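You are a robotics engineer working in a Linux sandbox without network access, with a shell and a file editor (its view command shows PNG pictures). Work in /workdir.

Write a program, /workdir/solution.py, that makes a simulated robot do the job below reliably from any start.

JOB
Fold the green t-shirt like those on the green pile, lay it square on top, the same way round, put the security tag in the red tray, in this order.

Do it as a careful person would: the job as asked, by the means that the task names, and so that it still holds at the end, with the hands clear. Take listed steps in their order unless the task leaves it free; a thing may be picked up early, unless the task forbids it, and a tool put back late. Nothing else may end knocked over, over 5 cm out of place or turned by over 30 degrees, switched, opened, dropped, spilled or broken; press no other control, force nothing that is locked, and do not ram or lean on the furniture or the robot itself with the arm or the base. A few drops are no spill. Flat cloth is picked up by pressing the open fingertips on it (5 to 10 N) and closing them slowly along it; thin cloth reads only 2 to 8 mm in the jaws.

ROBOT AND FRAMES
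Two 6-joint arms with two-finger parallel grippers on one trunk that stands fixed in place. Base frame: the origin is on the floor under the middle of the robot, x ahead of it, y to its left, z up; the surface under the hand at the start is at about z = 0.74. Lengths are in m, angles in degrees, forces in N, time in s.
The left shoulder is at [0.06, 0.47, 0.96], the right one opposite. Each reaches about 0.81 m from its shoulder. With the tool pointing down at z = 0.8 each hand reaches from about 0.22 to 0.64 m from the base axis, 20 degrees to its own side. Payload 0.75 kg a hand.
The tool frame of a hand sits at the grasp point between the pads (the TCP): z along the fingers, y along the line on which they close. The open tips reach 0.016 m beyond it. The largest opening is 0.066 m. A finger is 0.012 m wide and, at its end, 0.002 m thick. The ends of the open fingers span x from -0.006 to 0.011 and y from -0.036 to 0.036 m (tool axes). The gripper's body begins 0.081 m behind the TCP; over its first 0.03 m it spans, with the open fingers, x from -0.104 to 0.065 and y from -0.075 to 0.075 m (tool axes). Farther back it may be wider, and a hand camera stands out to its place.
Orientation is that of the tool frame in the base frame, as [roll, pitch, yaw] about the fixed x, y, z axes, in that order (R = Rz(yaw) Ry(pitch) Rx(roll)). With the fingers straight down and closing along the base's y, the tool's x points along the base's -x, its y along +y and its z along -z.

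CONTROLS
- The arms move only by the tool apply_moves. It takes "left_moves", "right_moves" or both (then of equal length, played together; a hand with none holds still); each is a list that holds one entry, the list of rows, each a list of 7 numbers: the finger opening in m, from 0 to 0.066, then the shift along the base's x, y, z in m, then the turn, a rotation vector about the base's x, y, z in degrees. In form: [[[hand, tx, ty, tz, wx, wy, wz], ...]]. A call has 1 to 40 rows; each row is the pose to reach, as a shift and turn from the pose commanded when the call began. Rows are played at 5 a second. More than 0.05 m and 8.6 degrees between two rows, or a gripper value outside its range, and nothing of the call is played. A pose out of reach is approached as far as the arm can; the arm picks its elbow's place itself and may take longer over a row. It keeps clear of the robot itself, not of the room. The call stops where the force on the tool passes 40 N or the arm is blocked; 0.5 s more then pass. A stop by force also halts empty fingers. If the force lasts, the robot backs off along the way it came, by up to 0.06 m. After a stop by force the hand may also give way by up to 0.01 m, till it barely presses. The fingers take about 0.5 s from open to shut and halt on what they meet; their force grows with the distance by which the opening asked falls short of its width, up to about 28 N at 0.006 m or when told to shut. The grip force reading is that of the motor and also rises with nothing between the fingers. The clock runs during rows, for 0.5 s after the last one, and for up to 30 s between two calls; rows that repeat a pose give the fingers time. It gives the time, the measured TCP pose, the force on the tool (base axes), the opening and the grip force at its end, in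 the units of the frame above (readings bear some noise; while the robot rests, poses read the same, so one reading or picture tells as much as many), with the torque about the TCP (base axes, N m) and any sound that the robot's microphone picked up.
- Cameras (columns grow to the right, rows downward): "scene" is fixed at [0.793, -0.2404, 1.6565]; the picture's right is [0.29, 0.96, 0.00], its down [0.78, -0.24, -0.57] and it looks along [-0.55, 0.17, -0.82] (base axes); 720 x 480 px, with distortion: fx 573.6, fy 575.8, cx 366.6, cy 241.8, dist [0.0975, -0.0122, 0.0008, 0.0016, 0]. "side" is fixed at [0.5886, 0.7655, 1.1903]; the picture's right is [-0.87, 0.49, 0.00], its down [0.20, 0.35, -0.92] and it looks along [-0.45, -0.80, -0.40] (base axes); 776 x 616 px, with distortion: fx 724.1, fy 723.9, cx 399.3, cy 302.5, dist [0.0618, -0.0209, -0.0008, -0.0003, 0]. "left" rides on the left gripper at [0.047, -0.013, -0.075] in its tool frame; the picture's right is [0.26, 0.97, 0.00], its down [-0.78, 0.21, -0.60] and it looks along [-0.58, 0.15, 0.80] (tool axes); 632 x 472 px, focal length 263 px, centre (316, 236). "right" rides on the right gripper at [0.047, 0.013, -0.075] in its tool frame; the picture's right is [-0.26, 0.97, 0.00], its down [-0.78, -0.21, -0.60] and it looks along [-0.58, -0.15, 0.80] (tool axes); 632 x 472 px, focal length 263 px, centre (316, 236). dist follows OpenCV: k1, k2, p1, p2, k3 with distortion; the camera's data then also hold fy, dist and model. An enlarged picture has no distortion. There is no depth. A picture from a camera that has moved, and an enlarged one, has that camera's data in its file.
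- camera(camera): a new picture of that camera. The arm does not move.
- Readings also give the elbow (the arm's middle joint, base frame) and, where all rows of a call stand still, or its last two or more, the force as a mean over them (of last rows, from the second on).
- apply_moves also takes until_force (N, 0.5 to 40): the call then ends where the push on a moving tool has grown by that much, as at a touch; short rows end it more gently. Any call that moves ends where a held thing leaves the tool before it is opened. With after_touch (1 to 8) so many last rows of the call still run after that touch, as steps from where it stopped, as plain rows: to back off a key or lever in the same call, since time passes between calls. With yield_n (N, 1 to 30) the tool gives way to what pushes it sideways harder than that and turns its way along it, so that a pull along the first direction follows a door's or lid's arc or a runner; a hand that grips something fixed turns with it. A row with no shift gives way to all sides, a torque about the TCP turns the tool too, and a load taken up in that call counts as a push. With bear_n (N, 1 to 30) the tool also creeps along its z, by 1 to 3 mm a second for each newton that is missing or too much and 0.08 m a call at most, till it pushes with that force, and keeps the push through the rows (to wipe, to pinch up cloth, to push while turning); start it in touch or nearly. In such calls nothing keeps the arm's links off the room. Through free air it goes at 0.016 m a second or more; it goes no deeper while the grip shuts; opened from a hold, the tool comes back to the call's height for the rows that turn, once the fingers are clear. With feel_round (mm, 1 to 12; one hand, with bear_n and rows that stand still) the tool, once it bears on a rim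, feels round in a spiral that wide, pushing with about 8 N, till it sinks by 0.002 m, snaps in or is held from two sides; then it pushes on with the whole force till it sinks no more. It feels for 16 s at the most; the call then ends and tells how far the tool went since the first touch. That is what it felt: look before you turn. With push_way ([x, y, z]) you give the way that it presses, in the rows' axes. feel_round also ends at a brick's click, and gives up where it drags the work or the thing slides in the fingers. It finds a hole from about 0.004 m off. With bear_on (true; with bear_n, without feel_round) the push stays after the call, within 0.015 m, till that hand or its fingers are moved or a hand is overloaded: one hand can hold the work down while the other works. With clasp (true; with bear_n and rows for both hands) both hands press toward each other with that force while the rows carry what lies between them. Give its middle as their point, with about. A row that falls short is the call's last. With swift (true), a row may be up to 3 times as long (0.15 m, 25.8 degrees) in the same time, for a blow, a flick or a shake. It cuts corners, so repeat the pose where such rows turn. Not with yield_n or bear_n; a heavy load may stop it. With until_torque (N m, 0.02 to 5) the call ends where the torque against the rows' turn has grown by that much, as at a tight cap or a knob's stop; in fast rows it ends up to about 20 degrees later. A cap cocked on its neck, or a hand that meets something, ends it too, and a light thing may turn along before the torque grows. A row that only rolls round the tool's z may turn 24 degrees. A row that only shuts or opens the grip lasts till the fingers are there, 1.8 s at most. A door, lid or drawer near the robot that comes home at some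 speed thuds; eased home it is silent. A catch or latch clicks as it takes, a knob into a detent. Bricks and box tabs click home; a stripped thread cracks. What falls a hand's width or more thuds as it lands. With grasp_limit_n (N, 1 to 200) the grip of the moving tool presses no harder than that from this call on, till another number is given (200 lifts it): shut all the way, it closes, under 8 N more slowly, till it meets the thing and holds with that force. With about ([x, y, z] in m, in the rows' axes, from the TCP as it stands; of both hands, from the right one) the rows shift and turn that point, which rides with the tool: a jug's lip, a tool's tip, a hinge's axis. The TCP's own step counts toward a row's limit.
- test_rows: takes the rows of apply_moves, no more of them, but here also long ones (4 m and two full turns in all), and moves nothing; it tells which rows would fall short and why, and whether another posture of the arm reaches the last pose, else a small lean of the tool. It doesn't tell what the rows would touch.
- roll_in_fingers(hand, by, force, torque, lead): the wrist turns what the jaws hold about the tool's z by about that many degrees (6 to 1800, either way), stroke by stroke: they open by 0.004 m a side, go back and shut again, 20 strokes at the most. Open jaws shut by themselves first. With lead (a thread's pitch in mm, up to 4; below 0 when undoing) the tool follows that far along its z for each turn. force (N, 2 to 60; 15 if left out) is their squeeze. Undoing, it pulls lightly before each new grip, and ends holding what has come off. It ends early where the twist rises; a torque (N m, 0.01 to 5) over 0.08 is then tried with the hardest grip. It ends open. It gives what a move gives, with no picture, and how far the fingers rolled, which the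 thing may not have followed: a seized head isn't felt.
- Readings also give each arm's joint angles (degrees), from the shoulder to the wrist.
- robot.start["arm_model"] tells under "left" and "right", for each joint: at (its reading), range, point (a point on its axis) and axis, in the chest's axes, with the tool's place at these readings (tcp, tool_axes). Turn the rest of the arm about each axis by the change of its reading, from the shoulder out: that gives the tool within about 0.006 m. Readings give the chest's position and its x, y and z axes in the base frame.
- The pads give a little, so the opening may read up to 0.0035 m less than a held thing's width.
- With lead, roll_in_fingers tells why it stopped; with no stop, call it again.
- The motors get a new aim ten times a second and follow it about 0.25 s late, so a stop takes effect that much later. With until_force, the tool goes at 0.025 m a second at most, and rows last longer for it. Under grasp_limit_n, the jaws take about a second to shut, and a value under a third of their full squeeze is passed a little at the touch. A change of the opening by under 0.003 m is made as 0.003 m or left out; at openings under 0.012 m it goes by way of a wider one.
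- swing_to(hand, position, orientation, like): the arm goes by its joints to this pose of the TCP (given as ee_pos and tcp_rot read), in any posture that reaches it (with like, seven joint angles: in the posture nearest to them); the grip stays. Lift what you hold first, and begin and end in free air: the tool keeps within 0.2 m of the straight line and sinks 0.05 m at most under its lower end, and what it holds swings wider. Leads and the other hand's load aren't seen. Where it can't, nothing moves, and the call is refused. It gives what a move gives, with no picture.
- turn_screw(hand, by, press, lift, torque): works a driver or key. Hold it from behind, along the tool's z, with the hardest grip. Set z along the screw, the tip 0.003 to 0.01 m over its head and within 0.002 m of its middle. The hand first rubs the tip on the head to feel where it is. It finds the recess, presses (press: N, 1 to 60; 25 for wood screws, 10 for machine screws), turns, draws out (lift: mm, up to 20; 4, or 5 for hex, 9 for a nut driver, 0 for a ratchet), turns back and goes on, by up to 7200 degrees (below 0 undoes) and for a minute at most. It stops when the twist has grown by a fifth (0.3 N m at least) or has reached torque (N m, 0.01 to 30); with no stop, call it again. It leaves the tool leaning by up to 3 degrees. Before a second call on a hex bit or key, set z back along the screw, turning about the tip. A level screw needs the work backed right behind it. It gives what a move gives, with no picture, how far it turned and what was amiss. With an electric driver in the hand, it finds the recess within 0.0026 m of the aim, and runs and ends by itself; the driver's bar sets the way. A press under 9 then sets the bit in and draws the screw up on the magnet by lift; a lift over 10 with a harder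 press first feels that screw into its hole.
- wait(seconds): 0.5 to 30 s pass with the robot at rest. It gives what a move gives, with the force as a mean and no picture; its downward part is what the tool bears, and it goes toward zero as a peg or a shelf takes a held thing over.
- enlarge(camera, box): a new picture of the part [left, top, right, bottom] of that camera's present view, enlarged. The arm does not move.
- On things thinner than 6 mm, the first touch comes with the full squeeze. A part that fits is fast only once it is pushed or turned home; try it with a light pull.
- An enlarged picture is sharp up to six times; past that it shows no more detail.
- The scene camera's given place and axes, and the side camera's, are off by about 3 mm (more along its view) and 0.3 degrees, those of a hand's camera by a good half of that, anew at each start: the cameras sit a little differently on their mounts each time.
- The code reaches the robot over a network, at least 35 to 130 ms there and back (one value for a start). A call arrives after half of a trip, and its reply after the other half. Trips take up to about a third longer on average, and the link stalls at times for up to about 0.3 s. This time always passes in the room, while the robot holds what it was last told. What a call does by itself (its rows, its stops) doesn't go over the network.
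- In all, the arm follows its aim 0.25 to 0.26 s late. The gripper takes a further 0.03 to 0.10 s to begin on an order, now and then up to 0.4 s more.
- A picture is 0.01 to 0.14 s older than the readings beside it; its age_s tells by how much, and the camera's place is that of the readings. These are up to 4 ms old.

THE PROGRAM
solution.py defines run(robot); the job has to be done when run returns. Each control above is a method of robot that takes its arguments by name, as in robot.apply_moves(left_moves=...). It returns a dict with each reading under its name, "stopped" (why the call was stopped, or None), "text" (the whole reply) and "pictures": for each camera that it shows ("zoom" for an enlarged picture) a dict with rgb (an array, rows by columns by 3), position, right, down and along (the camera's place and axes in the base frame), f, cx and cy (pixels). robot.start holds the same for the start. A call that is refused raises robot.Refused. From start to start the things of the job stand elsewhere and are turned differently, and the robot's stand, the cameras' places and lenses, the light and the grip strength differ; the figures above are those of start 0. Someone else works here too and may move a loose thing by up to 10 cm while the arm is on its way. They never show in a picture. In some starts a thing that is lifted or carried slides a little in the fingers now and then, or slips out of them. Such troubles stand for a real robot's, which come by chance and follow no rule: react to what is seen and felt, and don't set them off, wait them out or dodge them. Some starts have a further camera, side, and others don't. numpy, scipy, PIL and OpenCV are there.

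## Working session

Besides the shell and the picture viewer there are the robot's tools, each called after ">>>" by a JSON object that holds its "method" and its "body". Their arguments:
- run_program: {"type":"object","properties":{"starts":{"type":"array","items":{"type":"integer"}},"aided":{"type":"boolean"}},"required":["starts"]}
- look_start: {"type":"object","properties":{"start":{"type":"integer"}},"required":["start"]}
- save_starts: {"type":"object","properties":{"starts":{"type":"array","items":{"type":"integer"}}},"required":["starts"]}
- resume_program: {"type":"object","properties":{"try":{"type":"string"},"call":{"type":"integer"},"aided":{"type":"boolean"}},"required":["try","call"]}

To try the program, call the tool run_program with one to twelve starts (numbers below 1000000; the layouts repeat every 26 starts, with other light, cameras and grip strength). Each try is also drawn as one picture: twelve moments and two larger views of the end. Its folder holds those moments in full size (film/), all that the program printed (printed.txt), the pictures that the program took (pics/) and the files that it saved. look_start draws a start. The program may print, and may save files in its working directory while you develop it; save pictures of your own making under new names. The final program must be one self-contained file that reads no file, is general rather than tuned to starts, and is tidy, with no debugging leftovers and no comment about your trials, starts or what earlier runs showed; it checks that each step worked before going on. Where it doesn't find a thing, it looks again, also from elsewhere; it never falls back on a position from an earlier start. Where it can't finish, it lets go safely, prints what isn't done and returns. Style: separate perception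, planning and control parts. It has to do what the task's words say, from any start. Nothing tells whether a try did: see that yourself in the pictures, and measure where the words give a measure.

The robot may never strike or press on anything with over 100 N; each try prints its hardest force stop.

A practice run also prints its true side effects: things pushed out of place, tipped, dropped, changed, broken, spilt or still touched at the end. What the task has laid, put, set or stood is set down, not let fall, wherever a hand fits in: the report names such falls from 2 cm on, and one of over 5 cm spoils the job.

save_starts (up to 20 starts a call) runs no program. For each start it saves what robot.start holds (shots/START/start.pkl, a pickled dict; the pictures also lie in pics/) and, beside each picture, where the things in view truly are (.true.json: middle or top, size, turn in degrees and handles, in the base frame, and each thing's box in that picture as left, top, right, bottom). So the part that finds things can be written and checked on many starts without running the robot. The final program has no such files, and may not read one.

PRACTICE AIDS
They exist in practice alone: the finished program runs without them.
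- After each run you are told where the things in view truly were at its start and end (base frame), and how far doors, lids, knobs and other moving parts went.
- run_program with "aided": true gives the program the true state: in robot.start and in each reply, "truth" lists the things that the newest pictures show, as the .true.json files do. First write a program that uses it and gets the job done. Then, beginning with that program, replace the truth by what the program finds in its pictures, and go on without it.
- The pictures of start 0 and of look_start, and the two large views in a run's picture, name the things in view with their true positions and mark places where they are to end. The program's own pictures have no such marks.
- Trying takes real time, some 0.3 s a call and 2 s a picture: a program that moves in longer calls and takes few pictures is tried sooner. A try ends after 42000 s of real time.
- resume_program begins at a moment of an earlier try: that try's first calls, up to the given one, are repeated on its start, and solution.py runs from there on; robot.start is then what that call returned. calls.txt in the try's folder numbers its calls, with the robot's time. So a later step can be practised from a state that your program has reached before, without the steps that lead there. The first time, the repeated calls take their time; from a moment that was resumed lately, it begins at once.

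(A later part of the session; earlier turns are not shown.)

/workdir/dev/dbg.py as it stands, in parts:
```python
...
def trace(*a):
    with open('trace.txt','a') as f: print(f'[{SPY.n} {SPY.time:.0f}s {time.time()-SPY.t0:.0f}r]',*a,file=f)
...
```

>>> {"method": "run_program", "body": {"starts": [78,82,83,84,87,88,89,91,92,94,96,97], "aided": true}}

```text
start 78: the program ran to its end; ended at 535 s after 343 calls; force stops 0; side effects: none; picture: runs/022_start78/film.png
truly, at the start (base frame, m): green t-shirt middle [0.485, 0.009, 0.768], its own corners (two of the hem, then the upper outer ends) [[0.538, -0.048, 0.742], [0.448, -0.013, 0.741], [0.547, 0.069, 0.741], [0.531, 0.026, 0.777]], the middle of its top edge [0.521, 0.035, 0.769], 22% lying open; security tag middle [0.309, -0.448, 0.751], turned 12.0 degrees; red tray top [0.339, 0.314, 0.744], turned 105.0 degrees; red tray middle [0.339, 0.314, 0.755], turned -75.0 degrees; folded green t-shirt middle [0.516, -0.397, 0.792], turned -78.0 degrees; folded green t-shirt middle [0.523, -0.399, 0.771], turned -77.0 degrees
truly, at the end (base frame, m): green t-shirt middle [0.486, -0.395, 0.813], its own corners (two of the hem, then the upper outer ends) [[0.562, -0.271, 0.778], [0.569, -0.505, 0.797], [0.553, -0.399, 0.809], [0.557, -0.366, 0.805]], the middle of its top edge [0.605, -0.38, 0.804], 33% lying open; security tag middle [0.346, 0.312, 0.755], turned -20.0 degrees; red tray top [0.346, 0.315, 0.744], turned 105.0 degrees; folded green t-shirt middle [0.501, -0.4, 0.792], turned -82.0 degrees; red tray middle [0.346, 0.315, 0.755], turned -75.0 degrees; folded green t-shirt middle [0.506, -0.387, 0.771], turned -80.0 degrees; folded green t-shirt middle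 [0.509, -0.378, 0.75], turned -81.0 degrees

start 82: the program ran to its end; ended at 586 s after 355 calls; force stops 0; side effects: none; picture: runs/022_start82/film.png
truly, at the start (base frame, m): green t-shirt middle [0.431, -0.163, 0.768], its own corners (two of the hem, then the upper outer ends) [[0.469, -0.231, 0.742], [0.391, -0.175, 0.741], [0.507, -0.12, 0.741], [0.481, -0.157, 0.777]], the middle of its top edge [0.473, -0.147, 0.769], 22% lying open; security tag middle [0.274, -0.598, 0.751], turned 174.0 degrees; red tray top [0.476, 0.201, 0.744], turned 64.0 degrees; folded green t-shirt middle [0.489, -0.501, 0.792], turned -76.0 degrees; red tray middle [0.476, 0.201, 0.755], turned -116.0 degrees; folded green t-shirt middle [0.495, -0.504, 0.771], turned -75.0 degrees; folded green t-shirt middle [0.499, -0.495, 0.75], turned -77.0 degrees
truly, at the end (base frame, m): green t-shirt middle [0.466, -0.504, 0.813], its own corners (two of the hem, then the upper outer ends) [[0.551, -0.421, 0.815], [0.588, -0.605, 0.774], [0.495, -0.486, 0.821], [0.517, -0.455, 0.81]], the middle of its top edge [0.568, -0.477, 0.807], 30% lying open; security tag middle [0.477, 0.197, 0.755], turned -111.0 degrees; red tray top [0.477, 0.199, 0.744], turned 64.0 degrees; folded green t-shirt middle [0.475, -0.502, 0.792], turned -76.0 degrees; folded green t-shirt middle [0.482, -0.499, 0.771], turned -74.0 degrees; folded green t-shirt middle [0.485, -0.49, 0.75], turned -76.0 degrees; red tray middle [0.477, 0.199, 0.755], turned -116.0 degrees
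Not done: lay it square on the pile

start 83: the program ran to its end; ended at 637 s after 398 calls; force stops 0; side effects: none; picture: runs/022_start83/film.png
truly, at the start (base frame, m): green t-shirt middle [0.514, -0.091, 0.768], its own corners (two of the hem, then the upper outer ends) [[0.576, -0.138, 0.742], [0.482, -0.119, 0.741], [0.565, -0.021, 0.741], [0.557, -0.066, 0.776]], the middle of its top edge [0.545, -0.06, 0.769], 22% lying open; security tag middle [0.303, -0.31, 0.751], turned -161.0 degrees; red tray top [0.417, 0.186, 0.744], turned 83.0 degrees; red tray middle [0.417, 0.186, 0.755], turned -97.0 degrees; folded green t-shirt middle [0.561, -0.519, 0.792], turned -102.0 degrees
truly, at the end (base frame, m): green t-shirt middle [0.538, -0.516, 0.811], its own corners (two of the hem, then the upper outer ends) [[0.652, -0.451, 0.79], [0.582, -0.615, 0.807], [0.59, -0.579, 0.806], [0.647, -0.473, 0.808]], the middle of its top edge [0.649, -0.565, 0.802], 34% lying open; security tag middle [0.423, 0.178, 0.755], turned -165.0 degrees; red tray top [0.419, 0.186, 0.744], turned 83.0 degrees; folded green t-shirt middle [0.542, -0.519, 0.792], turned -105.0 degrees; folded green t-shirt middle [0.546, -0.522, 0.771], turned -102.0 degrees; red tray middle [0.419, 0.186, 0.755], turned -97.0 degrees; folded green t-shirt middle [0.55, -0.514, 0.75], turned -101.0 degrees

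start 84: the program ran to its end; ended at 566 s after 346 calls; force stops 0; side effects: none; picture: runs/022_start84/film.png
truly, at the start (base frame, m): green t-shirt middle [0.47, 0.168, 0.768], its own corners (two of the hem, then the upper outer ends) [[0.502, 0.097, 0.742], [0.428, 0.158, 0.741], [0.548, 0.205, 0.741], [0.52, 0.169, 0.776]], the middle of its top edge [0.512, 0.181, 0.769], 22% lying open; security tag middle [0.277, -0.376, 0.751], turned -47.0 degrees; red tray top [0.494, 0.425, 0.744], turned 79.0 degrees; folded green t-shirt middle [0.559, -0.206, 0.792], turned -71.0 degrees; folded green t-shirt middle [0.565, -0.213, 0.771], turned -70.0 degrees; folded green t-shirt middle [0.569, -0.203, 0.75], turned -72.0 degrees; red tray middle [0.494, 0.425, 0.755], turned -101.0 degrees
truly, at the end (base frame, m): green t-shirt middle [0.543, -0.212, 0.813], its own corners (two of the hem, then the upper outer ends) [[0.6, -0.119, 0.808], [0.665, -0.289, 0.787], [0.61, -0.217, 0.809], [0.599, -0.174, 0.81]], the middle of its top edge [0.657, -0.178, 0.804], 32% lying open; security tag middle [0.495, 0.419, 0.755], turned 19.0 degrees; red tray top [0.494, 0.425, 0.744], turned 79.0 degrees; red tray middle [0.494, 0.425, 0.755], turned -101.0 degrees; folded green t-shirt middle [0.555, -0.207, 0.792], turned -74.0 degrees; folded green t-shirt middle [0.555, -0.2, 0.771], turned -72.0 degrees; folded green t-shirt middle [0.551, -0.194, 0.75], turned -73.0 degrees

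start 87: the program ran to its end; ended at 625 s after 399 calls; force stops 0; side effects: none; picture: runs/022_start87/film.png
truly, at the start (base frame, m): green t-shirt middle [0.513, -0.209, 0.768], its own corners (two of the hem, then the upper outer ends) [[0.574, -0.258, 0.742], [0.48, -0.236, 0.741], [0.567, -0.141, 0.741], [0.557, -0.186, 0.776]], the middle of its top edge [0.546, -0.179, 0.769], 22% lying open; security tag middle [0.321, -0.506, 0.751], turned 34.0 degrees; red tray top [0.386, 0.109, 0.744], turned 84.0 degrees; red tray middle [0.386, 0.109, 0.755], turned -96.0 degrees; folded green t-shirt middle [0.564, -0.502, 0.792], turned -110.0 degrees; folded green t-shirt middle [0.564, -0.511, 0.771], turned -109.0 degrees; folded green t-shirt middle [0.571, -0.505, 0.75], turned -111.0 degrees
truly, at the end (base frame, m): green t-shirt middle [0.555, -0.505, 0.812], its own corners (two of the hem, then the upper outer ends) [[0.682, -0.444, 0.767], [0.584, -0.614, 0.762], [0.593, -0.532, 0.817], [0.577, -0.5, 0.822]], the middle of its top edge [0.669, -0.538, 0.802], 32% lying open; security tag middle [0.391, 0.109, 0.755], turned 37.0 degrees; red tray top [0.391, 0.11, 0.744], turned 85.0 degrees; folded green t-shirt middle [0.556, -0.505, 0.792], turned -108.0 degrees; folded green t-shirt middle [0.558, -0.507, 0.771], turned -104.0 degrees; folded green t-shirt middle [0.56, -0.496, 0.75], turned -104.0 degrees; red tray middle [0.391, 0.11, 0.755], turned -95.0 degrees

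start 88: the program ran to its end; ended at 568 s after 349 calls; force stops 0; side effects: none; picture: runs/022_start88/film.png
truly, at the start (base frame, m): green t-shirt middle [0.393, 0.035, 0.768], its own corners (two of the hem, then the upper outer ends) [[0.451, -0.017, 0.742], [0.359, 0.01, 0.741], [0.45, 0.101, 0.741], [0.438, 0.057, 0.777]], the middle of its top edge [0.427, 0.064, 0.769], 22% lying open; security tag middle [0.298, -0.203, 0.751], turned 24.0 degrees; red tray top [0.419, 0.318, 0.744], turned 60.0 degrees; red tray middle [0.419, 0.318, 0.755], turned -120.0 degrees; folded green t-shirt middle [0.503, -0.312, 0.792], turned -69.0 degrees; folded green t-shirt middle [0.509, -0.319, 0.771], turned -68.0 degrees; folded green t-shirt middle [0.513, -0.31, 0.75], turned -71.0 degrees
truly, at the end (base frame, m): green t-shirt middle [0.48, -0.323, 0.815], its own corners (two of the hem, then the upper outer ends) [[0.555, -0.232, 0.81], [0.578, -0.366, 0.806], [0.538, -0.313, 0.808], [0.544, -0.281, 0.808]], the middle of its top edge [0.599, -0.296, 0.804], 30% lying open; security tag middle [0.419, 0.305, 0.755], turned 3.0 degrees; red tray top [0.423, 0.316, 0.744], turned 60.0 degrees; folded green t-shirt middle [0.489, -0.319, 0.792], turned -74.0 degrees; red tray middle [0.423, 0.316, 0.755], turned -120.0 degrees; folded green t-shirt middle [0.494, -0.32, 0.771], turned -72.0 degrees; folded green t-shirt middle [0.497, -0.312, 0.75], turned -74.0 degrees

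start 89: the program ran to its end; ended at 613 s after 370 calls; force stops 0; side effects: none; picture: runs/022_start89/film.png
truly, at the start (base frame, m): green t-shirt middle [0.515, -0.09, 0.768], its own corners (two of the hem, then the upper outer ends) [[0.562, -0.152, 0.742], [0.476, -0.108, 0.741], [0.584, -0.037, 0.741], [0.563, -0.078, 0.777]], the middle of its top edge [0.554, -0.069, 0.769], 22% lying open; security tag middle [0.329, -0.282, 0.751], turned -108.0 degrees; red tray top [0.39, 0.236, 0.744], turned 113.0 degrees; red tray middle [0.39, 0.236, 0.755], turned -67.0 degrees
truly, at the end (base frame, m): green t-shirt middle [0.589, -0.378, 0.814], its own corners (two of the hem, then the upper outer ends) [[0.656, -0.301, 0.808], [0.664, -0.429, 0.809], [0.67, -0.372, 0.812], [0.657, -0.345, 0.807]], the middle of its top edge [0.713, -0.353, 0.804], 31% lying open; security tag middle [0.395, 0.233, 0.755], turned -107.0 degrees; red tray top [0.397, 0.239, 0.744], turned 113.0 degrees; red tray middle [0.397, 0.239, 0.755], turned -67.0 degrees; folded green t-shirt middle [0.608, -0.378, 0.792], turned -79.0 degrees; folded green t-shirt middle [0.612, -0.377, 0.771], turned -75.0 degrees; folded green t-shirt middle [0.614, -0.367, 0.75], turned -77.0 degrees

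start 91: the program ran to its end; ended at 593 s after 362 calls; force stops 0; side effects: none; picture: runs/022_start91/film.png
truly, at the start (base frame, m): green t-shirt middle [0.483, -0.13, 0.768], its own corners (two of the hem, then the upper outer ends) [[0.53, -0.193, 0.742], [0.444, -0.148, 0.741], [0.552, -0.077, 0.741], [0.531, -0.118, 0.776]], the middle of its top edge [0.522, -0.109, 0.769], 22% lying open; security tag middle [0.268, -0.407, 0.751], turned 156.0 degrees; red tray top [0.484, 0.155, 0.744], turned 72.0 degrees; red tray middle [0.484, 0.155, 0.755], turned -108.0 degrees; folded green t-shirt middle [0.586, -0.432, 0.792], turned -101.0 degrees; folded green t-shirt middle [0.588, -0.447, 0.771], turned -100.0 degrees; folded green t-shirt middle [0.594, -0.44, 0.75], turned -103.0 degrees
truly, at the end (base frame, m): green t-shirt middle [0.57, -0.426, 0.811], its own corners (two of the hem, then the upper outer ends) [[0.689, -0.324, 0.752], [0.648, -0.539, 0.81], [0.616, -0.431, 0.817], [0.634, -0.46, 0.81]], the middle of its top edge [0.67, -0.459, 0.806], 31% lying open; security tag middle [0.487, 0.145, 0.755], turned 156.0 degrees; red tray top [0.488, 0.157, 0.744], turned 72.0 degrees; folded green t-shirt middle [0.587, -0.428, 0.792], turned -101.0 degrees; folded green t-shirt middle [0.589, -0.428, 0.771], turned -95.0 degrees; folded green t-shirt middle [0.592, -0.421, 0.75], turned -95.0 degrees; red tray middle [0.488, 0.157, 0.755], turned -108.0 degrees
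Not done: lay it square on the pile

start 92: the program ran to its end; ended at 628 s after 397 calls; force stops 0; side effects: none; picture: runs/022_start92/film.png
truly, at the start (base frame, m): green t-shirt middle [0.418, -0.068, 0.768], its own corners (two of the hem, then the upper outer ends) [[0.484, -0.108, 0.742], [0.389, -0.099, 0.741], [0.462, 0.008, 0.741], [0.458, -0.038, 0.776]], the middle of its top edge [0.446, -0.033, 0.769], 22% lying open; security tag middle [0.351, -0.372, 0.751], turned -168.0 degrees; red tray top [0.377, 0.199, 0.744], turned 127.0 degrees; red tray middle [0.377, 0.199, 0.755], turned -53.0 degrees; folded green t-shirt middle [0.541, -0.498, 0.792], turned -79.0 degrees; folded green t-shirt middle [0.547, -0.499, 0.771], turned -78.0 degrees; folded green t-shirt middle [0.551, -0.492, 0.75], turned -80.0 degrees
truly, at the end (base frame, m): green t-shirt middle [0.515, -0.501, 0.814], its own corners (two of the hem, then the upper outer ends) [[0.604, -0.395, 0.807], [0.608, -0.605, 0.776], [0.558, -0.485, 0.816], [0.578, -0.459, 0.813]], the middle of its top edge [0.621, -0.469, 0.804], 30% lying open; security tag middle [0.378, 0.205, 0.755], turned -154.0 degrees; red tray top [0.381, 0.203, 0.744], turned 110.0 degrees; folded green t-shirt middle [0.528, -0.499, 0.792], turned -81.0 degrees; red tray middle [0.381, 0.203, 0.755], turned -70.0 degrees; folded green t-shirt middle [0.533, -0.492, 0.771], turned -78.0 degrees; folded green t-shirt middle [0.534, -0.484, 0.75], turned -78.0 degrees

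start 94: the program ran to its end; ended at 670 s after 395 calls; force stops 0; side effects: none; picture: runs/022_start94/film.png
truly, at the start (base frame, m): green t-shirt middle [0.461, 0.154, 0.768], its own corners (two of the hem, then the upper outer ends) [[0.509, 0.093, 0.742], [0.423, 0.135, 0.741], [0.528, 0.209, 0.741], [0.509, 0.167, 0.777]], the middle of its top edge [0.499, 0.176, 0.769], 22% lying open; security tag middle [0.35, -0.375, 0.751], turned 173.0 degrees; red tray top [0.382, 0.363, 0.744], turned 63.0 degrees; folded green t-shirt middle [0.422, -0.182, 0.792], turned -101.0 degrees; folded green t-shirt middle [0.424, -0.197, 0.771], turned -100.0 degrees; red tray middle [0.382, 0.363, 0.755], turned -117.0 degrees; folded green t-shirt middle [0.43, -0.19, 0.75], turned -103.0 degrees
truly, at the end (base frame, m): green t-shirt middle [0.405, -0.178, 0.815], its own corners (two of the hem, then the upper outer ends) [[0.548, -0.117, 0.801], [0.471, -0.284, 0.812], [0.465, -0.195, 0.809], [0.444, -0.204, 0.807]], the middle of its top edge [0.515, -0.169, 0.809], 30% lying open; security tag middle [0.383, 0.359, 0.755], turned 175.0 degrees; red tray top [0.385, 0.36, 0.744], turned 63.0 degrees; red tray middle [0.385, 0.36, 0.755], turned -117.0 degrees; folded green t-shirt middle [0.423, -0.182, 0.792], turned -99.0 degrees; folded green t-shirt middle [0.428, -0.184, 0.771], turned -93.0 degrees; folded green t-shirt middle [0.433, -0.18, 0.75], turned -96.0 degrees

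start 96: the program ran to its end; ended at 627 s after 372 calls; force stops 0; side effects: none; picture: runs/022_start96/film.png
truly, at the start (base frame, m): green t-shirt middle [0.373, 0.032, 0.768], its own corners (two of the hem, then the upper outer ends) [[0.418, -0.032, 0.742], [0.334, 0.016, 0.741], [0.444, 0.083, 0.741], [0.422, 0.043, 0.777]], the middle of its top edge [0.413, 0.052, 0.769], 22% lying open; security tag middle [0.314, -0.277, 0.751], turned 151.0 degrees; red tray top [0.455, 0.27, 0.744], turned 51.0 degrees; red tray middle [0.455, 0.27, 0.755], turned -129.0 degrees; folded green t-shirt middle [0.395, -0.454, 0.792], turned -84.0 degrees; folded green t-shirt middle [0.401, -0.455, 0.771], turned -83.0 degrees; folded green t-shirt middle [0.406, -0.45, 0.75], turned -85.0 degrees
truly, at the end (base frame, m): green t-shirt middle [0.377, -0.458, 0.813], its own corners (two of the hem, then the upper outer ends) [[0.478, -0.399, 0.809], [0.479, -0.56, 0.784], [0.43, -0.462, 0.818], [0.428, -0.399, 0.812]], the middle of its top edge [0.484, -0.452, 0.805], 29% lying open; security tag middle [0.455, 0.259, 0.755], turned 117.0 degrees; red tray top [0.461, 0.267, 0.744], turned 51.0 degrees; folded green t-shirt middle [0.389, -0.453, 0.792], turned -86.0 degrees; folded green t-shirt middle [0.4, -0.449, 0.771], turned -85.0 degrees; folded green t-shirt middle [0.405, -0.446, 0.75], turned -87.0 degrees; red tray middle [0.461, 0.267, 0.755], turned -129.0 degrees

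start 97: the program ran to its end; ended at 653 s after 397 calls; force stops 0; side effects: none; picture: runs/022_start97/film.png
truly, at the start (base frame, m): green t-shirt middle [0.457, -0.089, 0.768], its own corners (two of the hem, then the upper outer ends) [[0.514, -0.142, 0.742], [0.422, -0.113, 0.741], [0.516, -0.025, 0.741], [0.503, -0.069, 0.776]], the middle of its top edge [0.492, -0.061, 0.769], 22% lying open; security tag middle [0.284, -0.275, 0.751], turned -111.0 degrees; red tray top [0.374, 0.262, 0.744], turned 120.0 degrees; red tray middle [0.374, 0.262, 0.755], turned -60.0 degrees
truly, at the end (base frame, m): green t-shirt middle [0.563, -0.387, 0.814], its own corners (two of the hem, then the upper outer ends) [[0.672, -0.356, 0.808], [0.63, -0.493, 0.81], [0.633, -0.428, 0.809], [0.566, -0.328, 0.811]], the middle of its top edge [0.681, -0.381, 0.804], 30% lying open; security tag middle [0.378, 0.263, 0.755], turned -113.0 degrees; red tray top [0.381, 0.264, 0.744], turned 119.0 degrees; red tray middle [0.381, 0.264, 0.755], turned -61.0 degrees; folded green t-shirt middle [0.573, -0.389, 0.792], turned -105.0 degrees; folded green t-shirt middle [0.575, -0.399, 0.771], turned -102.0 degrees; folded green t-shirt middle [0.58, -0.392, 0.75], turned -103.0 degrees
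Not done: lay it square on the pile
```

```bash
cd /workdir && ls runs | tail -15 && cat dev/v22.py && grep -h "LAY" runs/022_start78/trace.txt | head -2 | cut -c1-900
```

```text
021_start75
021_start76
021_start77
022_start78
022_start82
022_start83
022_start84
022_start87
022_start88
022_start89
022_start91
022_start92
022_start94
022_start96
022_start97
_drape=Job.drape
def _many(J,T):
    pile=J.pile; L=T.length; P=PILE_TOP; low=TABLE_Z+L+0.005; end=PILE_SIZE[0]/2-L-0.003
    tail=[(end+0.012,P+0.04,160),(end,P+0.014,180)]
    base=[(FOOT,T.high,90),(FOOT,low,90),(0.05,low-0.005,110),(-0.03,P+0.1,125)]
    V={'base':(base,0.12),
       'higher':([(FOOT,T.high,90),(0.14,P+L-0.025,90),(0.05,P+L-0.045,110),(-0.03,P+0.115,125)],0.12),
       'ontop':([(0.125,T.high,90),(0.115,P+L-0.01,90),(0.04,P+L-0.035,110),(-0.04,P+0.125,125)],0.12),
       'slack':([s+(0.0,0.014) for s in base],0.12),
       'toe':([s+(0.0,0.006,25.0) for s in base],0.12),
       'ahead':([(s[0]+0.025*(i<2),*s[1:],28.0) for i,s in enumerate(base)],0.12),
       'fast':([(FOOT,T.high,90),(0.1,P+L-0.03,100),(0.0,P+0.12,120)],0.245)}
    names=list(V); k=layout()%len(names)
    for name in names[k:]+names[:k]:
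        st,speed=V[name]; st=[(pile,*s) for s in st+tail]
        J.hands.carry(T.holds(st[:1]),0.12); J.hands.settle(HANDS,0.004); a=peek(J)
        J.hands.carry(T.holds(st[1:]),speed); trace('LAY',dict(name=name,hang=a,laid=peek(J)))
        J.hands.carry(T.holds([(pile,*s) for s in ((-0.07,P+0.08,150),(0.0,P+0.17,120),(0.1,T.high,90))]),0.16)
    J.hands.carry(T.holds([(pile,FOOT,T.high,90)]),0.12); _drape(J,T)
Job.drape=_many
[193 307s 1610r] LAY {'name': 'slack', 'hang': {'hands': [[155, 61, 214], [156, -56, 230]], 'neck': [180, -2, 7], 'own': [[138, 47, 21], [137, -65, 45], [161, 22, 88], [147, 39, 83]], 'corners': [[117, 70, 35], [97, -57, 70], [156, -87, 39], [176, 76, 35]], 'top': 1.042}, 'laid': {'hands': [[-88, 79, 28], [-101, -67, 40]], 'neck': [96, -3, 2], 'own': [[78, 76, 7], [46, -87, 8], [23, 28, 18], [28, 54, 13]], 'corners': [[-90, 102, 15], [-116, -82, 24], [69, -110, 6], [103, 72, 16]], 'top': 0.853}}
[200 318s 1753r] LAY {'name': 'toe', 'hang': {'hands': [[154, 69, 225], [154, -64, 238]], 'neck': [186, -4, 14], 'own': [[146, 64, 32], [137, -67, 52], [174, 25, 91], [142, 33, 80]], 'corners': [[126, 88, 42], [141, -92, 41], [170, -72, 211], [173, 73, 40]], 'top': 1.05}, 'laid': {'hands': [[-85, 79, 32], [-99, -68, 28]], 'neck': [101, -6, 2], 'own': [[82, 84, 6], [46, -69, 2], [33, 22, 15], [42, 35, 7]], 'corners': [[-87, 103, 19], [-108, -85, 8], [72, -111, 5], [108, 72, 15]], 'top': 0.843}}
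```

```bash
cd /workdir && wc -l src/*.py && for s in runs/022_start*; do echo $s; grep -hE "^(FAR|LETGO|NOTE|STOP|STACK)|\b(FAR|LETGO|NOTE|STOP|STACK)\b" $s/trace.txt | cut -c1-200 | head -12; done
```

```text
  170 src/a_geometry.py
  563 src/b_vision.py
  463 src/c_plan.py
  293 src/d_control.py
  472 src/e_job.py
 1961 total
runs/022_start78
[153 235s 1094r] FAR left [-0.005  0.132  0.155] [0.56 0.04 0.86]
[153 235s 1094r] FAR right [0.146 0.162 0.017] [ 0.34 -0.41  1.07]
[248 388s 2673r] STACK [ 0.013  0.009 -2.   ] collar 0.005 over [0.001 0.018 0.011 0.02 ] h 0.823
[258 408s 2795r] STACK [ 0.013  0.009 -2.   ] collar 0.005 over [-0.002  0.019  0.012  0.021] h 0.822
[267 425s 2844r] STACK [ 0.013  0.009 -2.   ] collar 0.005 over [-0.002  0.02   0.012  0.021] h 0.822
[286 450s 2866r] STACK [ 0.013  0.009 -2.   ] collar 0.005 over [0.    0.02  0.013 0.02 ] h 0.823
runs/022_start82
[74 129s 696r] NOTE n: row 9 (row 9: joint 5 at its end (1 is at the shoulder); short by 0.02 m and 5.0 degrees)
[99 179s 990r] NOTE s far as the arm can: row 15 (row 15: the arm is stretched; short by 0.022 m and 7.0 degrees)
[136 240s 1286r] NOTE  row 15 (row 15: joint 5 at its end (1 is at the shoulder); short by 0.008 m and 2.0 degrees)
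[248 424s 3304r] STACK [0.006 0.001 0.   ] collar 0.001 over [-0.008  0.01  -0.002  0.028] h 0.822
[257 442s 3356r] STACK [0.006 0.001 0.   ] collar 0.001 over [-0.007  0.007 -0.002  0.029] h 0.823
[266 460s 3396r] STACK [0.006 0.001 0.   ] collar 0.001 over [-0.007  0.007 -0.001  0.028] h 0.824
[276 477s 3419r] STACK [0.006 0.001 0.   ] collar 0.001 over [-0.006  0.008 -0.002  0.029] h 0.823
[298 504s 3437r] STACK [0.006 0.001 0.   ] collar 0.001 over [-0.007  0.007 -0.002  0.028] h 0.825
runs/022_start83
[79 108s 238r] LETGO <run_path>.Trouble: the shirt is out of reach
[101 165s 708r] NOTE n: row 9 (row 9: joint 5 at its end (1 is at the shoulder); short by 0.009 m and 2.0 degrees)
[185 309s 1537r] FAR left [-0.004  0.112  0.134] [0.56 0.02 0.86]
[185 309s 1537r] FAR right [ 0.132  0.13  -0.007] [ 0.33 -0.4   1.07]
[273 463s 3310r] STACK [ 0.023 -0.007 -2.   ] collar -0.011 over [0.005 0.02  0.004 0.014] h 0.824
[282 482s 3392r] STACK [ 0.023 -0.007 -2.   ] collar -0.011 over [0.002 0.02  0.005 0.02 ] h 0.822
[291 501s 3440r] STACK [ 0.023 -0.007 -2.   ] collar -0.011 over [0.003 0.025 0.005 0.02 ] h 0.821
[301 516s 3462r] STACK [ 0.023 -0.007 -2.   ] collar -0.011 over [0.001 0.021 0.005 0.021] h 0.822
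[323 545s 3481r] STACK [ 0.023 -0.007 -2.   ] collar -0.011 over [0.001 0.019 0.004 0.021] h 0.823
runs/022_start84
[254 424s 3061r] STACK [ 0.014 -0.001  0.   ] collar -0.001 over [-0.002  0.008  0.006  0.026] h 0.822
[264 440s 3157r] STACK [ 0.014 -0.001  0.   ] collar -0.001 over [-0.004  0.008  0.006  0.027] h 0.824
[274 458s 3238r] STACK [ 0.014 -0.001  0.   ] collar -0.001 over [-0.002  0.01   0.006  0.026] h 0.824
[278 462s 3241r] STACK [ 0.014 -0.001  0.   ] collar -0.001 over [-0.003  0.011  0.006  0.023] h 0.824
runs/022_start87
[151 250s 1220r] NOTE s far as the arm can: row 14 (row 14: the arm is stretched; short by 0.021 m and 7.0 degrees)
[154 252s 1222r] FAR right [ 0.018  0.031 -0.034] [ 0.48 -0.21  1.12]
[274 447s 3180r] STACK [0.025 0.008 1.   ] collar 0.01 over [-0.003  0.013 -0.004  0.024] h 0.823
[283 466s 3264r] STACK [0.025 0.008 1.   ] collar 0.01 over [-0.003  0.018 -0.001  0.019] h 0.822
[292 482s 3321r] STACK [0.025 0.008 1.   ] collar 0.01 over [-0.005  0.013  0.004  0.013] h 0.825
[302 500s 3385r] STACK [0.025 0.008 1.   ] collar 0.01 over [-0.003  0.015  0.001  0.02 ] h 0.824
[312 514s 3406r] STACK [0.025 0.008 1.   ] collar 0.01 over [-0.003  0.016  0.003  0.019] h 0.825
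[334 543s 3425r] STACK [0.025 0.008 1.   ] collar 0.01 over [-0.002  0.015  0.003  0.018] h 0.828
runs/022_start88
[128 206s 903r] FAR right [ 0.015  0.035 -0.025] [ 0.49 -0.17  1.1 ]
[142 236s 1058r] NOTE  row 15 (row 15: joint 5 at its end (1 is at the shoulder); short by 0.01 m and 3.0 degrees)
[174 283s 1314r] NOTE  as far as the arm can: row 4 (row 4: the arm is stretched; short by 0.023 m and 5.0 degrees)
[174 283s 1314r] FAR left [-0.006  0.161  0.198] [0.56 0.02 0.87]
[174 283s 1314r] FAR right [0.178 0.182 0.015] [ 0.33 -0.4   1.08]
[264 441s 3154r] STACK [ 0.02 -0.01 -1.  ] collar -0.012 over [-0.002  0.009  0.005  0.003] h 0.822
[273 458s 3207r] STACK [ 0.02 -0.01 -1.  ] collar -0.012 over [-0.001  0.01   0.005  0.004] h 0.823
[294 485s 3227r] STACK [ 0.02 -0.01 -1.  ] collar -0.012 over [-0.001  0.009  0.005  0.003] h 0.822
runs/022_start89
[261 441s 3202r] STACK [0.007 0.002 0.   ] collar 0.002 over [-0.003  0.015  0.015  0.012] h 0.827
[270 461s 3267r] STACK [0.007 0.002 0.   ] collar 0.002 over [-0.004  0.013  0.011  0.013] h 0.828
[279 476s 3309r] STACK [0.007 0.002 0.   ] collar 0.002 over [-0.006  0.013  0.016  0.009] h 0.828
[289 493s 3341r] STACK [0.007 0.002 0.   ] collar 0.002 over [-0.006  0.009  0.017  0.013] h 0.828
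[310 523s 3361r] STACK [0.007 0.002 0.   ] collar 0.002 over [-0.006  0.009  0.017  0.014] h 0.827
runs/022_start91
[125 222s 1072r] NOTE s far as the arm can: row 15 (row 15: the arm is stretched; short by 0.021 m and 7.0 degrees)
[257 448s 3180r] STACK [-0.007 -0.004 -7.   ] collar -0.018 over [-0.016  0.009  0.012  0.028] h 0.824
[267 468s 3249r] STACK [-0.007 -0.004 -7.   ] collar -0.018 over [-0.015  0.024  0.007  0.03 ] h 0.822
[276 484s 3308r] STACK [-0.007 -0.004 -7.   ] collar -0.018 over [-0.015  0.015  0.011  0.027] h 0.824
[297 512s 3329r] STACK [-0.007 -0.004 -7.   ] collar -0.018 over [-0.018  0.024  0.011  0.028] h 0.823
runs/022_start92
[87 137s 539r] NOTE n: row 9 (row 9: joint 5 at its end (1 is at the shoulder); short by 0.02 m and 4.0 degrees)
[152 257s 1221r] NOTE  row 15 (row 15: joint 5 at its end (1 is at the shoulder); short by 0.005 m and 1.0 degrees)
[171 286s 1438r] FAR left [-0.008  0.06   0.071] [0.57 0.03 0.86]
[171 286s 1438r] FAR right [ 0.071  0.069 -0.007] [ 0.32 -0.4   1.07]
[265 442s 3196r] STACK [0.003 0.006 3.   ] collar 0.012 over [-0.008  0.024  0.003  0.015] h 0.828
[275 462s 3296r] STACK [0.003 0.006 3.   ] collar 0.012 over [-0.008  0.019  0.005  0.022] h 0.825
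[284 481s 3351r] STACK [0.003 0.006 3.   ] collar 0.012 over [-0.01   0.019  0.004  0.021] h 0.824
[293 494s 3373r] STACK [0.003 0.006 3.   ] collar 0.012 over [-0.012  0.019  0.002  0.019] h 0.824
[302 507s 3393r] STACK [0.003 0.006 3.   ] collar 0.012 over [-0.009  0.019  0.002  0.017] h 0.826
[325 536s 3415r] STACK [0.003 0.006 3.   ] collar 0.012 over [-0.011  0.02   0.003  0.019] h 0.823
runs/022_start94
[91 150s 589r] NOTE  row 11 (row 11: joint 5 at its end (1 is at the shoulder); short by 0.011 m and 3.0 degrees)
[91 150s 589r] NOTE s far as the arm can: row 11 (row 11: the arm is stretched; short by 0.024 m and 5.0 degrees)
[119 204s 897r] FAR left [ 0.019 -0.027 -0.034] [0.48 0.21 1.12]
[130 224s 982r] NOTE s far as the arm can: row 15 (row 15: the arm is stretched; short by 0.021 m and 7.0 degrees)
[143 248s 1095r] NOTE  row 15 (row 15: joint 5 at its end (1 is at the shoulder); short by 0.01 m and 3.0 degrees)
[207 357s 1689r] STOP apply_moves stopped in row 5 (left hand): the held thing left the tool; the commanded pose is now the measured one
[277 480s 3504r] STACK [-0.005  0.024  0.   ] collar 0.024 over [-0.003  0.01   0.013  0.015] h 0.828
[290 501s 3583r] STACK [-0.005  0.024  0.   ] collar 0.024 over [-0.003  0.009  0.013  0.014] h 0.827
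[303 517s 3597r] STACK [-0.005  0.024  0.   ] collar 0.024 over [-0.003  0.009  0.013  0.014] h 0.828
[312 534s 3637r] STACK [-0.005  0.024  0.   ] collar 0.024 over [-0.008  0.008  0.012  0.012] h 0.828
[321 550s 3656r] STACK [-0.005  0.024  0.   ] collar 0.024 over [-0.007  0.008  0.012  0.01 ] h 0.829
[342 579s 3673r] STACK [-0.005  0.024  0.   ] collar 0.024 over [-0.007  0.009  0.012  0.01 ] h 0.828
runs/022_start96
[86 140s 496r] NOTE  as far as the arm can: row 9 (row 9: the arm is stretched; short by 0.028 m and 6.0 degrees)
[150 251s 1079r] NOTE  row 15 (row 15: joint 5 at its end (1 is at the shoulder); short by 0.009 m and 2.0 degrees)
[276 470s 3218r] STACK [ 0.005 -0.008 -3.   ] collar -0.014 over [-0.013 -0.001 -0.     0.024] h 0.828
[286 490s 3282r] STACK [ 0.005 -0.008 -3.   ] collar -0.014 over [-0.014 -0.002  0.001  0.025] h 0.829
[295 509s 3323r] STACK [ 0.005 -0.008 -3.   ] collar -0.014 over [-0.014 -0.002  0.     0.024] h 0.828
[314 535s 3341r] STACK [ 0.005 -0.008 -3.   ] collar -0.014 over [-0.014 -0.002  0.     0.024] h 0.829
runs/022_start97
[80 130s 524r] NOTE n: row 9 (row 9: joint 5 at its end (1 is at the shoulder); short by 0.009 m and 2.0 degrees)
[80 130s 524r] NOTE  as far as the arm can: row 9 (row 9: the arm is stretched; short by 0.026 m and 6.0 degrees)
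[108 184s 812r] FAR left [ 0.012 -0.024 -0.039] [0.48 0.22 1.12]
[153 260s 1103r] NOTE s far as the arm can: row 15 (row 15: the arm is stretched; short by 0.024 m and 7.0 degrees)
[276 470s 3461r] STACK [0.006 0.022 7.   ] collar 0.036 over [-0.004  0.011  0.004  0.021] h 0.833
[289 488s 3515r] STACK [0.006 0.021 7.   ] collar 0.035 over [-0.005  0.009  0.004  0.022] h 0.834
[302 504s 3541r] STACK [0.005 0.021 7.   ] collar 0.035 over [-0.004  0.008  0.004  0.022] h 0.834
[311 523s 3579r] STACK [0.005 0.021 7.   ] collar 0.035 over [-0.004  0.01  -0.013  0.017] h 0.832
[321 540s 3614r] STACK [0.005 0.021 7.   ] collar 0.035 over [-0.005  0.009  0.004  0.018] h 0.832
```

```bash
cd /workdir && cat > tools/lay.py <<'E'
import sys,glob,ast,numpy as np,collections
run=sys.argv[1]
R=collections.defaultdict(list);O=collections.defaultdict(list)
for d in sorted(glob.glob(f'runs/{run}_start*')):
    rows=[ast.literal_eval(l.split('LAY ',1)[1]) for l in open(d+'/trace.txt') if '] LAY ' in l]
    out=[]
    for i,r in enumerate(rows):
        c=np.array(r['laid']['corners']);h=np.array(r['hang']['corners'])
        o=np.array(r['laid']['own']); oh=np.array(r['hang']['own'])
        sep=abs(o[0,1]-o[1,1]); seph=abs(oh[0,1]-oh[1,1])
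        rec=(sep,seph,np.abs(o[:2,1]).max(),np.abs(c[:,1]).max(),r['laid']['neck'][0],abs(r['laid']['neck'][1]),o[:2,2].min())
        R[r['name']].append(rec);O[i].append(rec)
        out.append(f"{r['name'][:3]}{seph}>{sep}")
    print(d[-7:],' '.join(out))
print('sep seph ownmax cornmax neckx necky zmin')
for k,v in list(R.items())+list(O.items()): print(k,np.round(np.mean(v,0)),np.max(v,0))
E
python3 tools/lay.py 022; python3 tools/onpile.py 022 ends 250; grep -n "def peek" -A25 dev/*.py | cut -c1-220 | head -50
```

```text
start78 sla112>163 toe131>153 ahe156>193 fas164>205 bas170>218 hig166>212 ont179>209
start82 sla106>109 toe116>173 ahe149>180 fas151>184 bas148>172 hig153>166 ont152>173
start83 sla123>165 toe137>184 ahe176>173 fas159>153 bas145>173 hig150>166 ont163>160
start84 sla121>172 toe125>181 ahe161>188 fas163>195 bas163>180 hig160>180 ont162>173
start87 sla160>219 toe146>215 ahe200>199 fas180>192 bas188>206 hig185>203 ont192>194
start88 sla96>128 toe104>167 ahe126>146 fas131>147 bas127>145 hig125>133 ont116>146
start89 sla48>96 toe69>126 ahe73>100 fas81>117 bas82>121 hig75>134 ont93>122
start91 sla102>191 toe160>181 ahe174>196 fas173>204 bas174>185 hig180>189 ont186>200
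start92 sla99>175 toe132>197 ahe165>200 fas159>212 bas168>211 hig158>202 ont164>208
start94 sla140>143 toe133>179 ahe149>176 fas145>175 bas147>183 hig144>186 ont155>183
start96 sla99>142 toe110>159 ahe115>142 fas116>153 bas117>158 hig122>153 ont120>146
start97 sla71>117 toe86>116 ahe114>141 fas108>144 bas117>153 hig115>145 ont121>143
sep seph ownmax cornmax neckx necky zmin
slack [152. 106.  88. 105.  90.  20.   1.] [219 160 110 114 105  43  11]
toe [169. 121.  97. 109.  98.  14.  -7.] [215 160 117 119 111  33   9]
ahead [170. 146.  95. 110.  95.  14.  -7.] [200 200 116 121 115  38  10]
fast [173. 144.  96. 110. 100.  13. -10.] [212 180 115 136 113  44   8]
base [175. 146.  97. 112. 100.  14. -10.] [218 188 115 131 116  46   9]
higher [172. 144.  98. 112. 101.  11. -10.] [212 185 117 133 114  41  12]
ontop [171. 150.  95. 112.  97.  17. -14.] [209 192 123 129 112  44   8]
0 [152. 106.  88. 105.  90.  20.   1.] [219 160 110 114 105  43  11]
1 [169. 121.  97. 109.  98.  14.  -7.] [215 160 117 119 111  33   9]
2 [170. 146.  95. 110.  95.  14.  -7.] [200 200 116 121 115  38  10]
3 [173. 144.  96. 110. 100.  13. -10.] [212 180 115 136 113  44   8]
4 [175. 146.  97. 112. 100.  14. -10.] [218 188 115 131 116  46   9]
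5 [172. 144.  98. 112. 101.  11. -10.] [212 185 117 133 114  41  12]
6 [171. 150.  95. 112.  97.  17. -14.] [209 192 123 129 112  44   8]
dev/hooks.py:48:def peek(J):
dev/hooks.py-49-    for n in ('scene','right'):
dev/hooks.py-50-        J.eyes.robot.camera(camera=n)
dev/hooks.py-51-        if any(t['name']=='green t-shirt' for t in SPY.truth): break
dev/hooks.py-52-    t=SPY.shirt(); q=lambda p:np.round(1000*np.r_[seen_from(p[:2],J.pile),np.array(p[2:])-PILE_TOP]).astype(int).tolist()
dev/hooks.py-53-    return dict(hands=[q(J.arms.tip(h)) for h in HANDS],neck=q(t['neck']),own=[q(c) for c in t['own_corners']],corners=[q(c) for c in t['corners']],top=t['top_z'])
dev/hooks.py-54-_wrap(Job,'put_back',before=_stage('back'))
dev/hooks.py-55-_wrap(Job,'approach',after=lambda s,r,k,*a:(trace('approached',k,r)))
dev/hooks.py-56-_wrap(Hands,'grasp',after=lambda s,r,h,*a:trace('grasped',h,s.arms.tip(h),s.arms.width(h)))
dev/hooks.py-57-_wrap(Hands,'let_go',before=lambda s:trace('LETGO',traceback.format_exc().strip().split('\n')[-1][-90:]))
dev/hooks.py-58-_wrap(Cloth,'collar_depth',after=lambda s,r,*a:trace('collar',round(r,4)))
dev/hooks.py-59-_wrap(Table,'pile_dock',after=lambda s,r,*a:trace('dock',r))
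dev/hooks.py-60-_wrap(Cloth,'fit',after=lambda s,r,*a,**k: trace('fit',r,'share',round(s.share(placed(BODY_OUTLINE,r),JOB[0].table.near),3)))
dev/hooks.py-61-_wrap(Cloth,'box',after=lambda s,r,*a,**k: trace('box',*r))
dev/hooks.py-62-_wrap(Cloth,'strip',after=lambda s,r,*a,**k: trace('strip',r[0],np.round(r[1][::2],3)))
dev/hooks.py-63-_wrap(Cloth,'still_in',after=lambda s,r,*a,**k: r or trace('MOVED?'))
dev/hooks.py-64-JOB=[None]
dev/hooks.py-65-_wrap(Job,'__init__',after=lambda s,r,*a: JOB.__setitem__(0,s))
dev/hooks.py-66-_run=run
dev/hooks.py-67-def run(robot):
dev/hooks.py-68-    robot=spy(robot)
dev/hooks.py-69-    try: _run(robot)
dev/hooks.py-70-    except Exception: trace(traceback.format_exc()); print(traceback.format_exc()[-300:])
dev/hooks.py-71-def _dump(name):
dev/hooks.py-72-    def b(J,*a,**k):
dev/hooks.py-73-        d={k_:v for k_,v in J.__dict__.items() if k_ in('pile','tray','tag','pile_home','tray_home','top','top_height','beneath','frame','folded','undone')}
```

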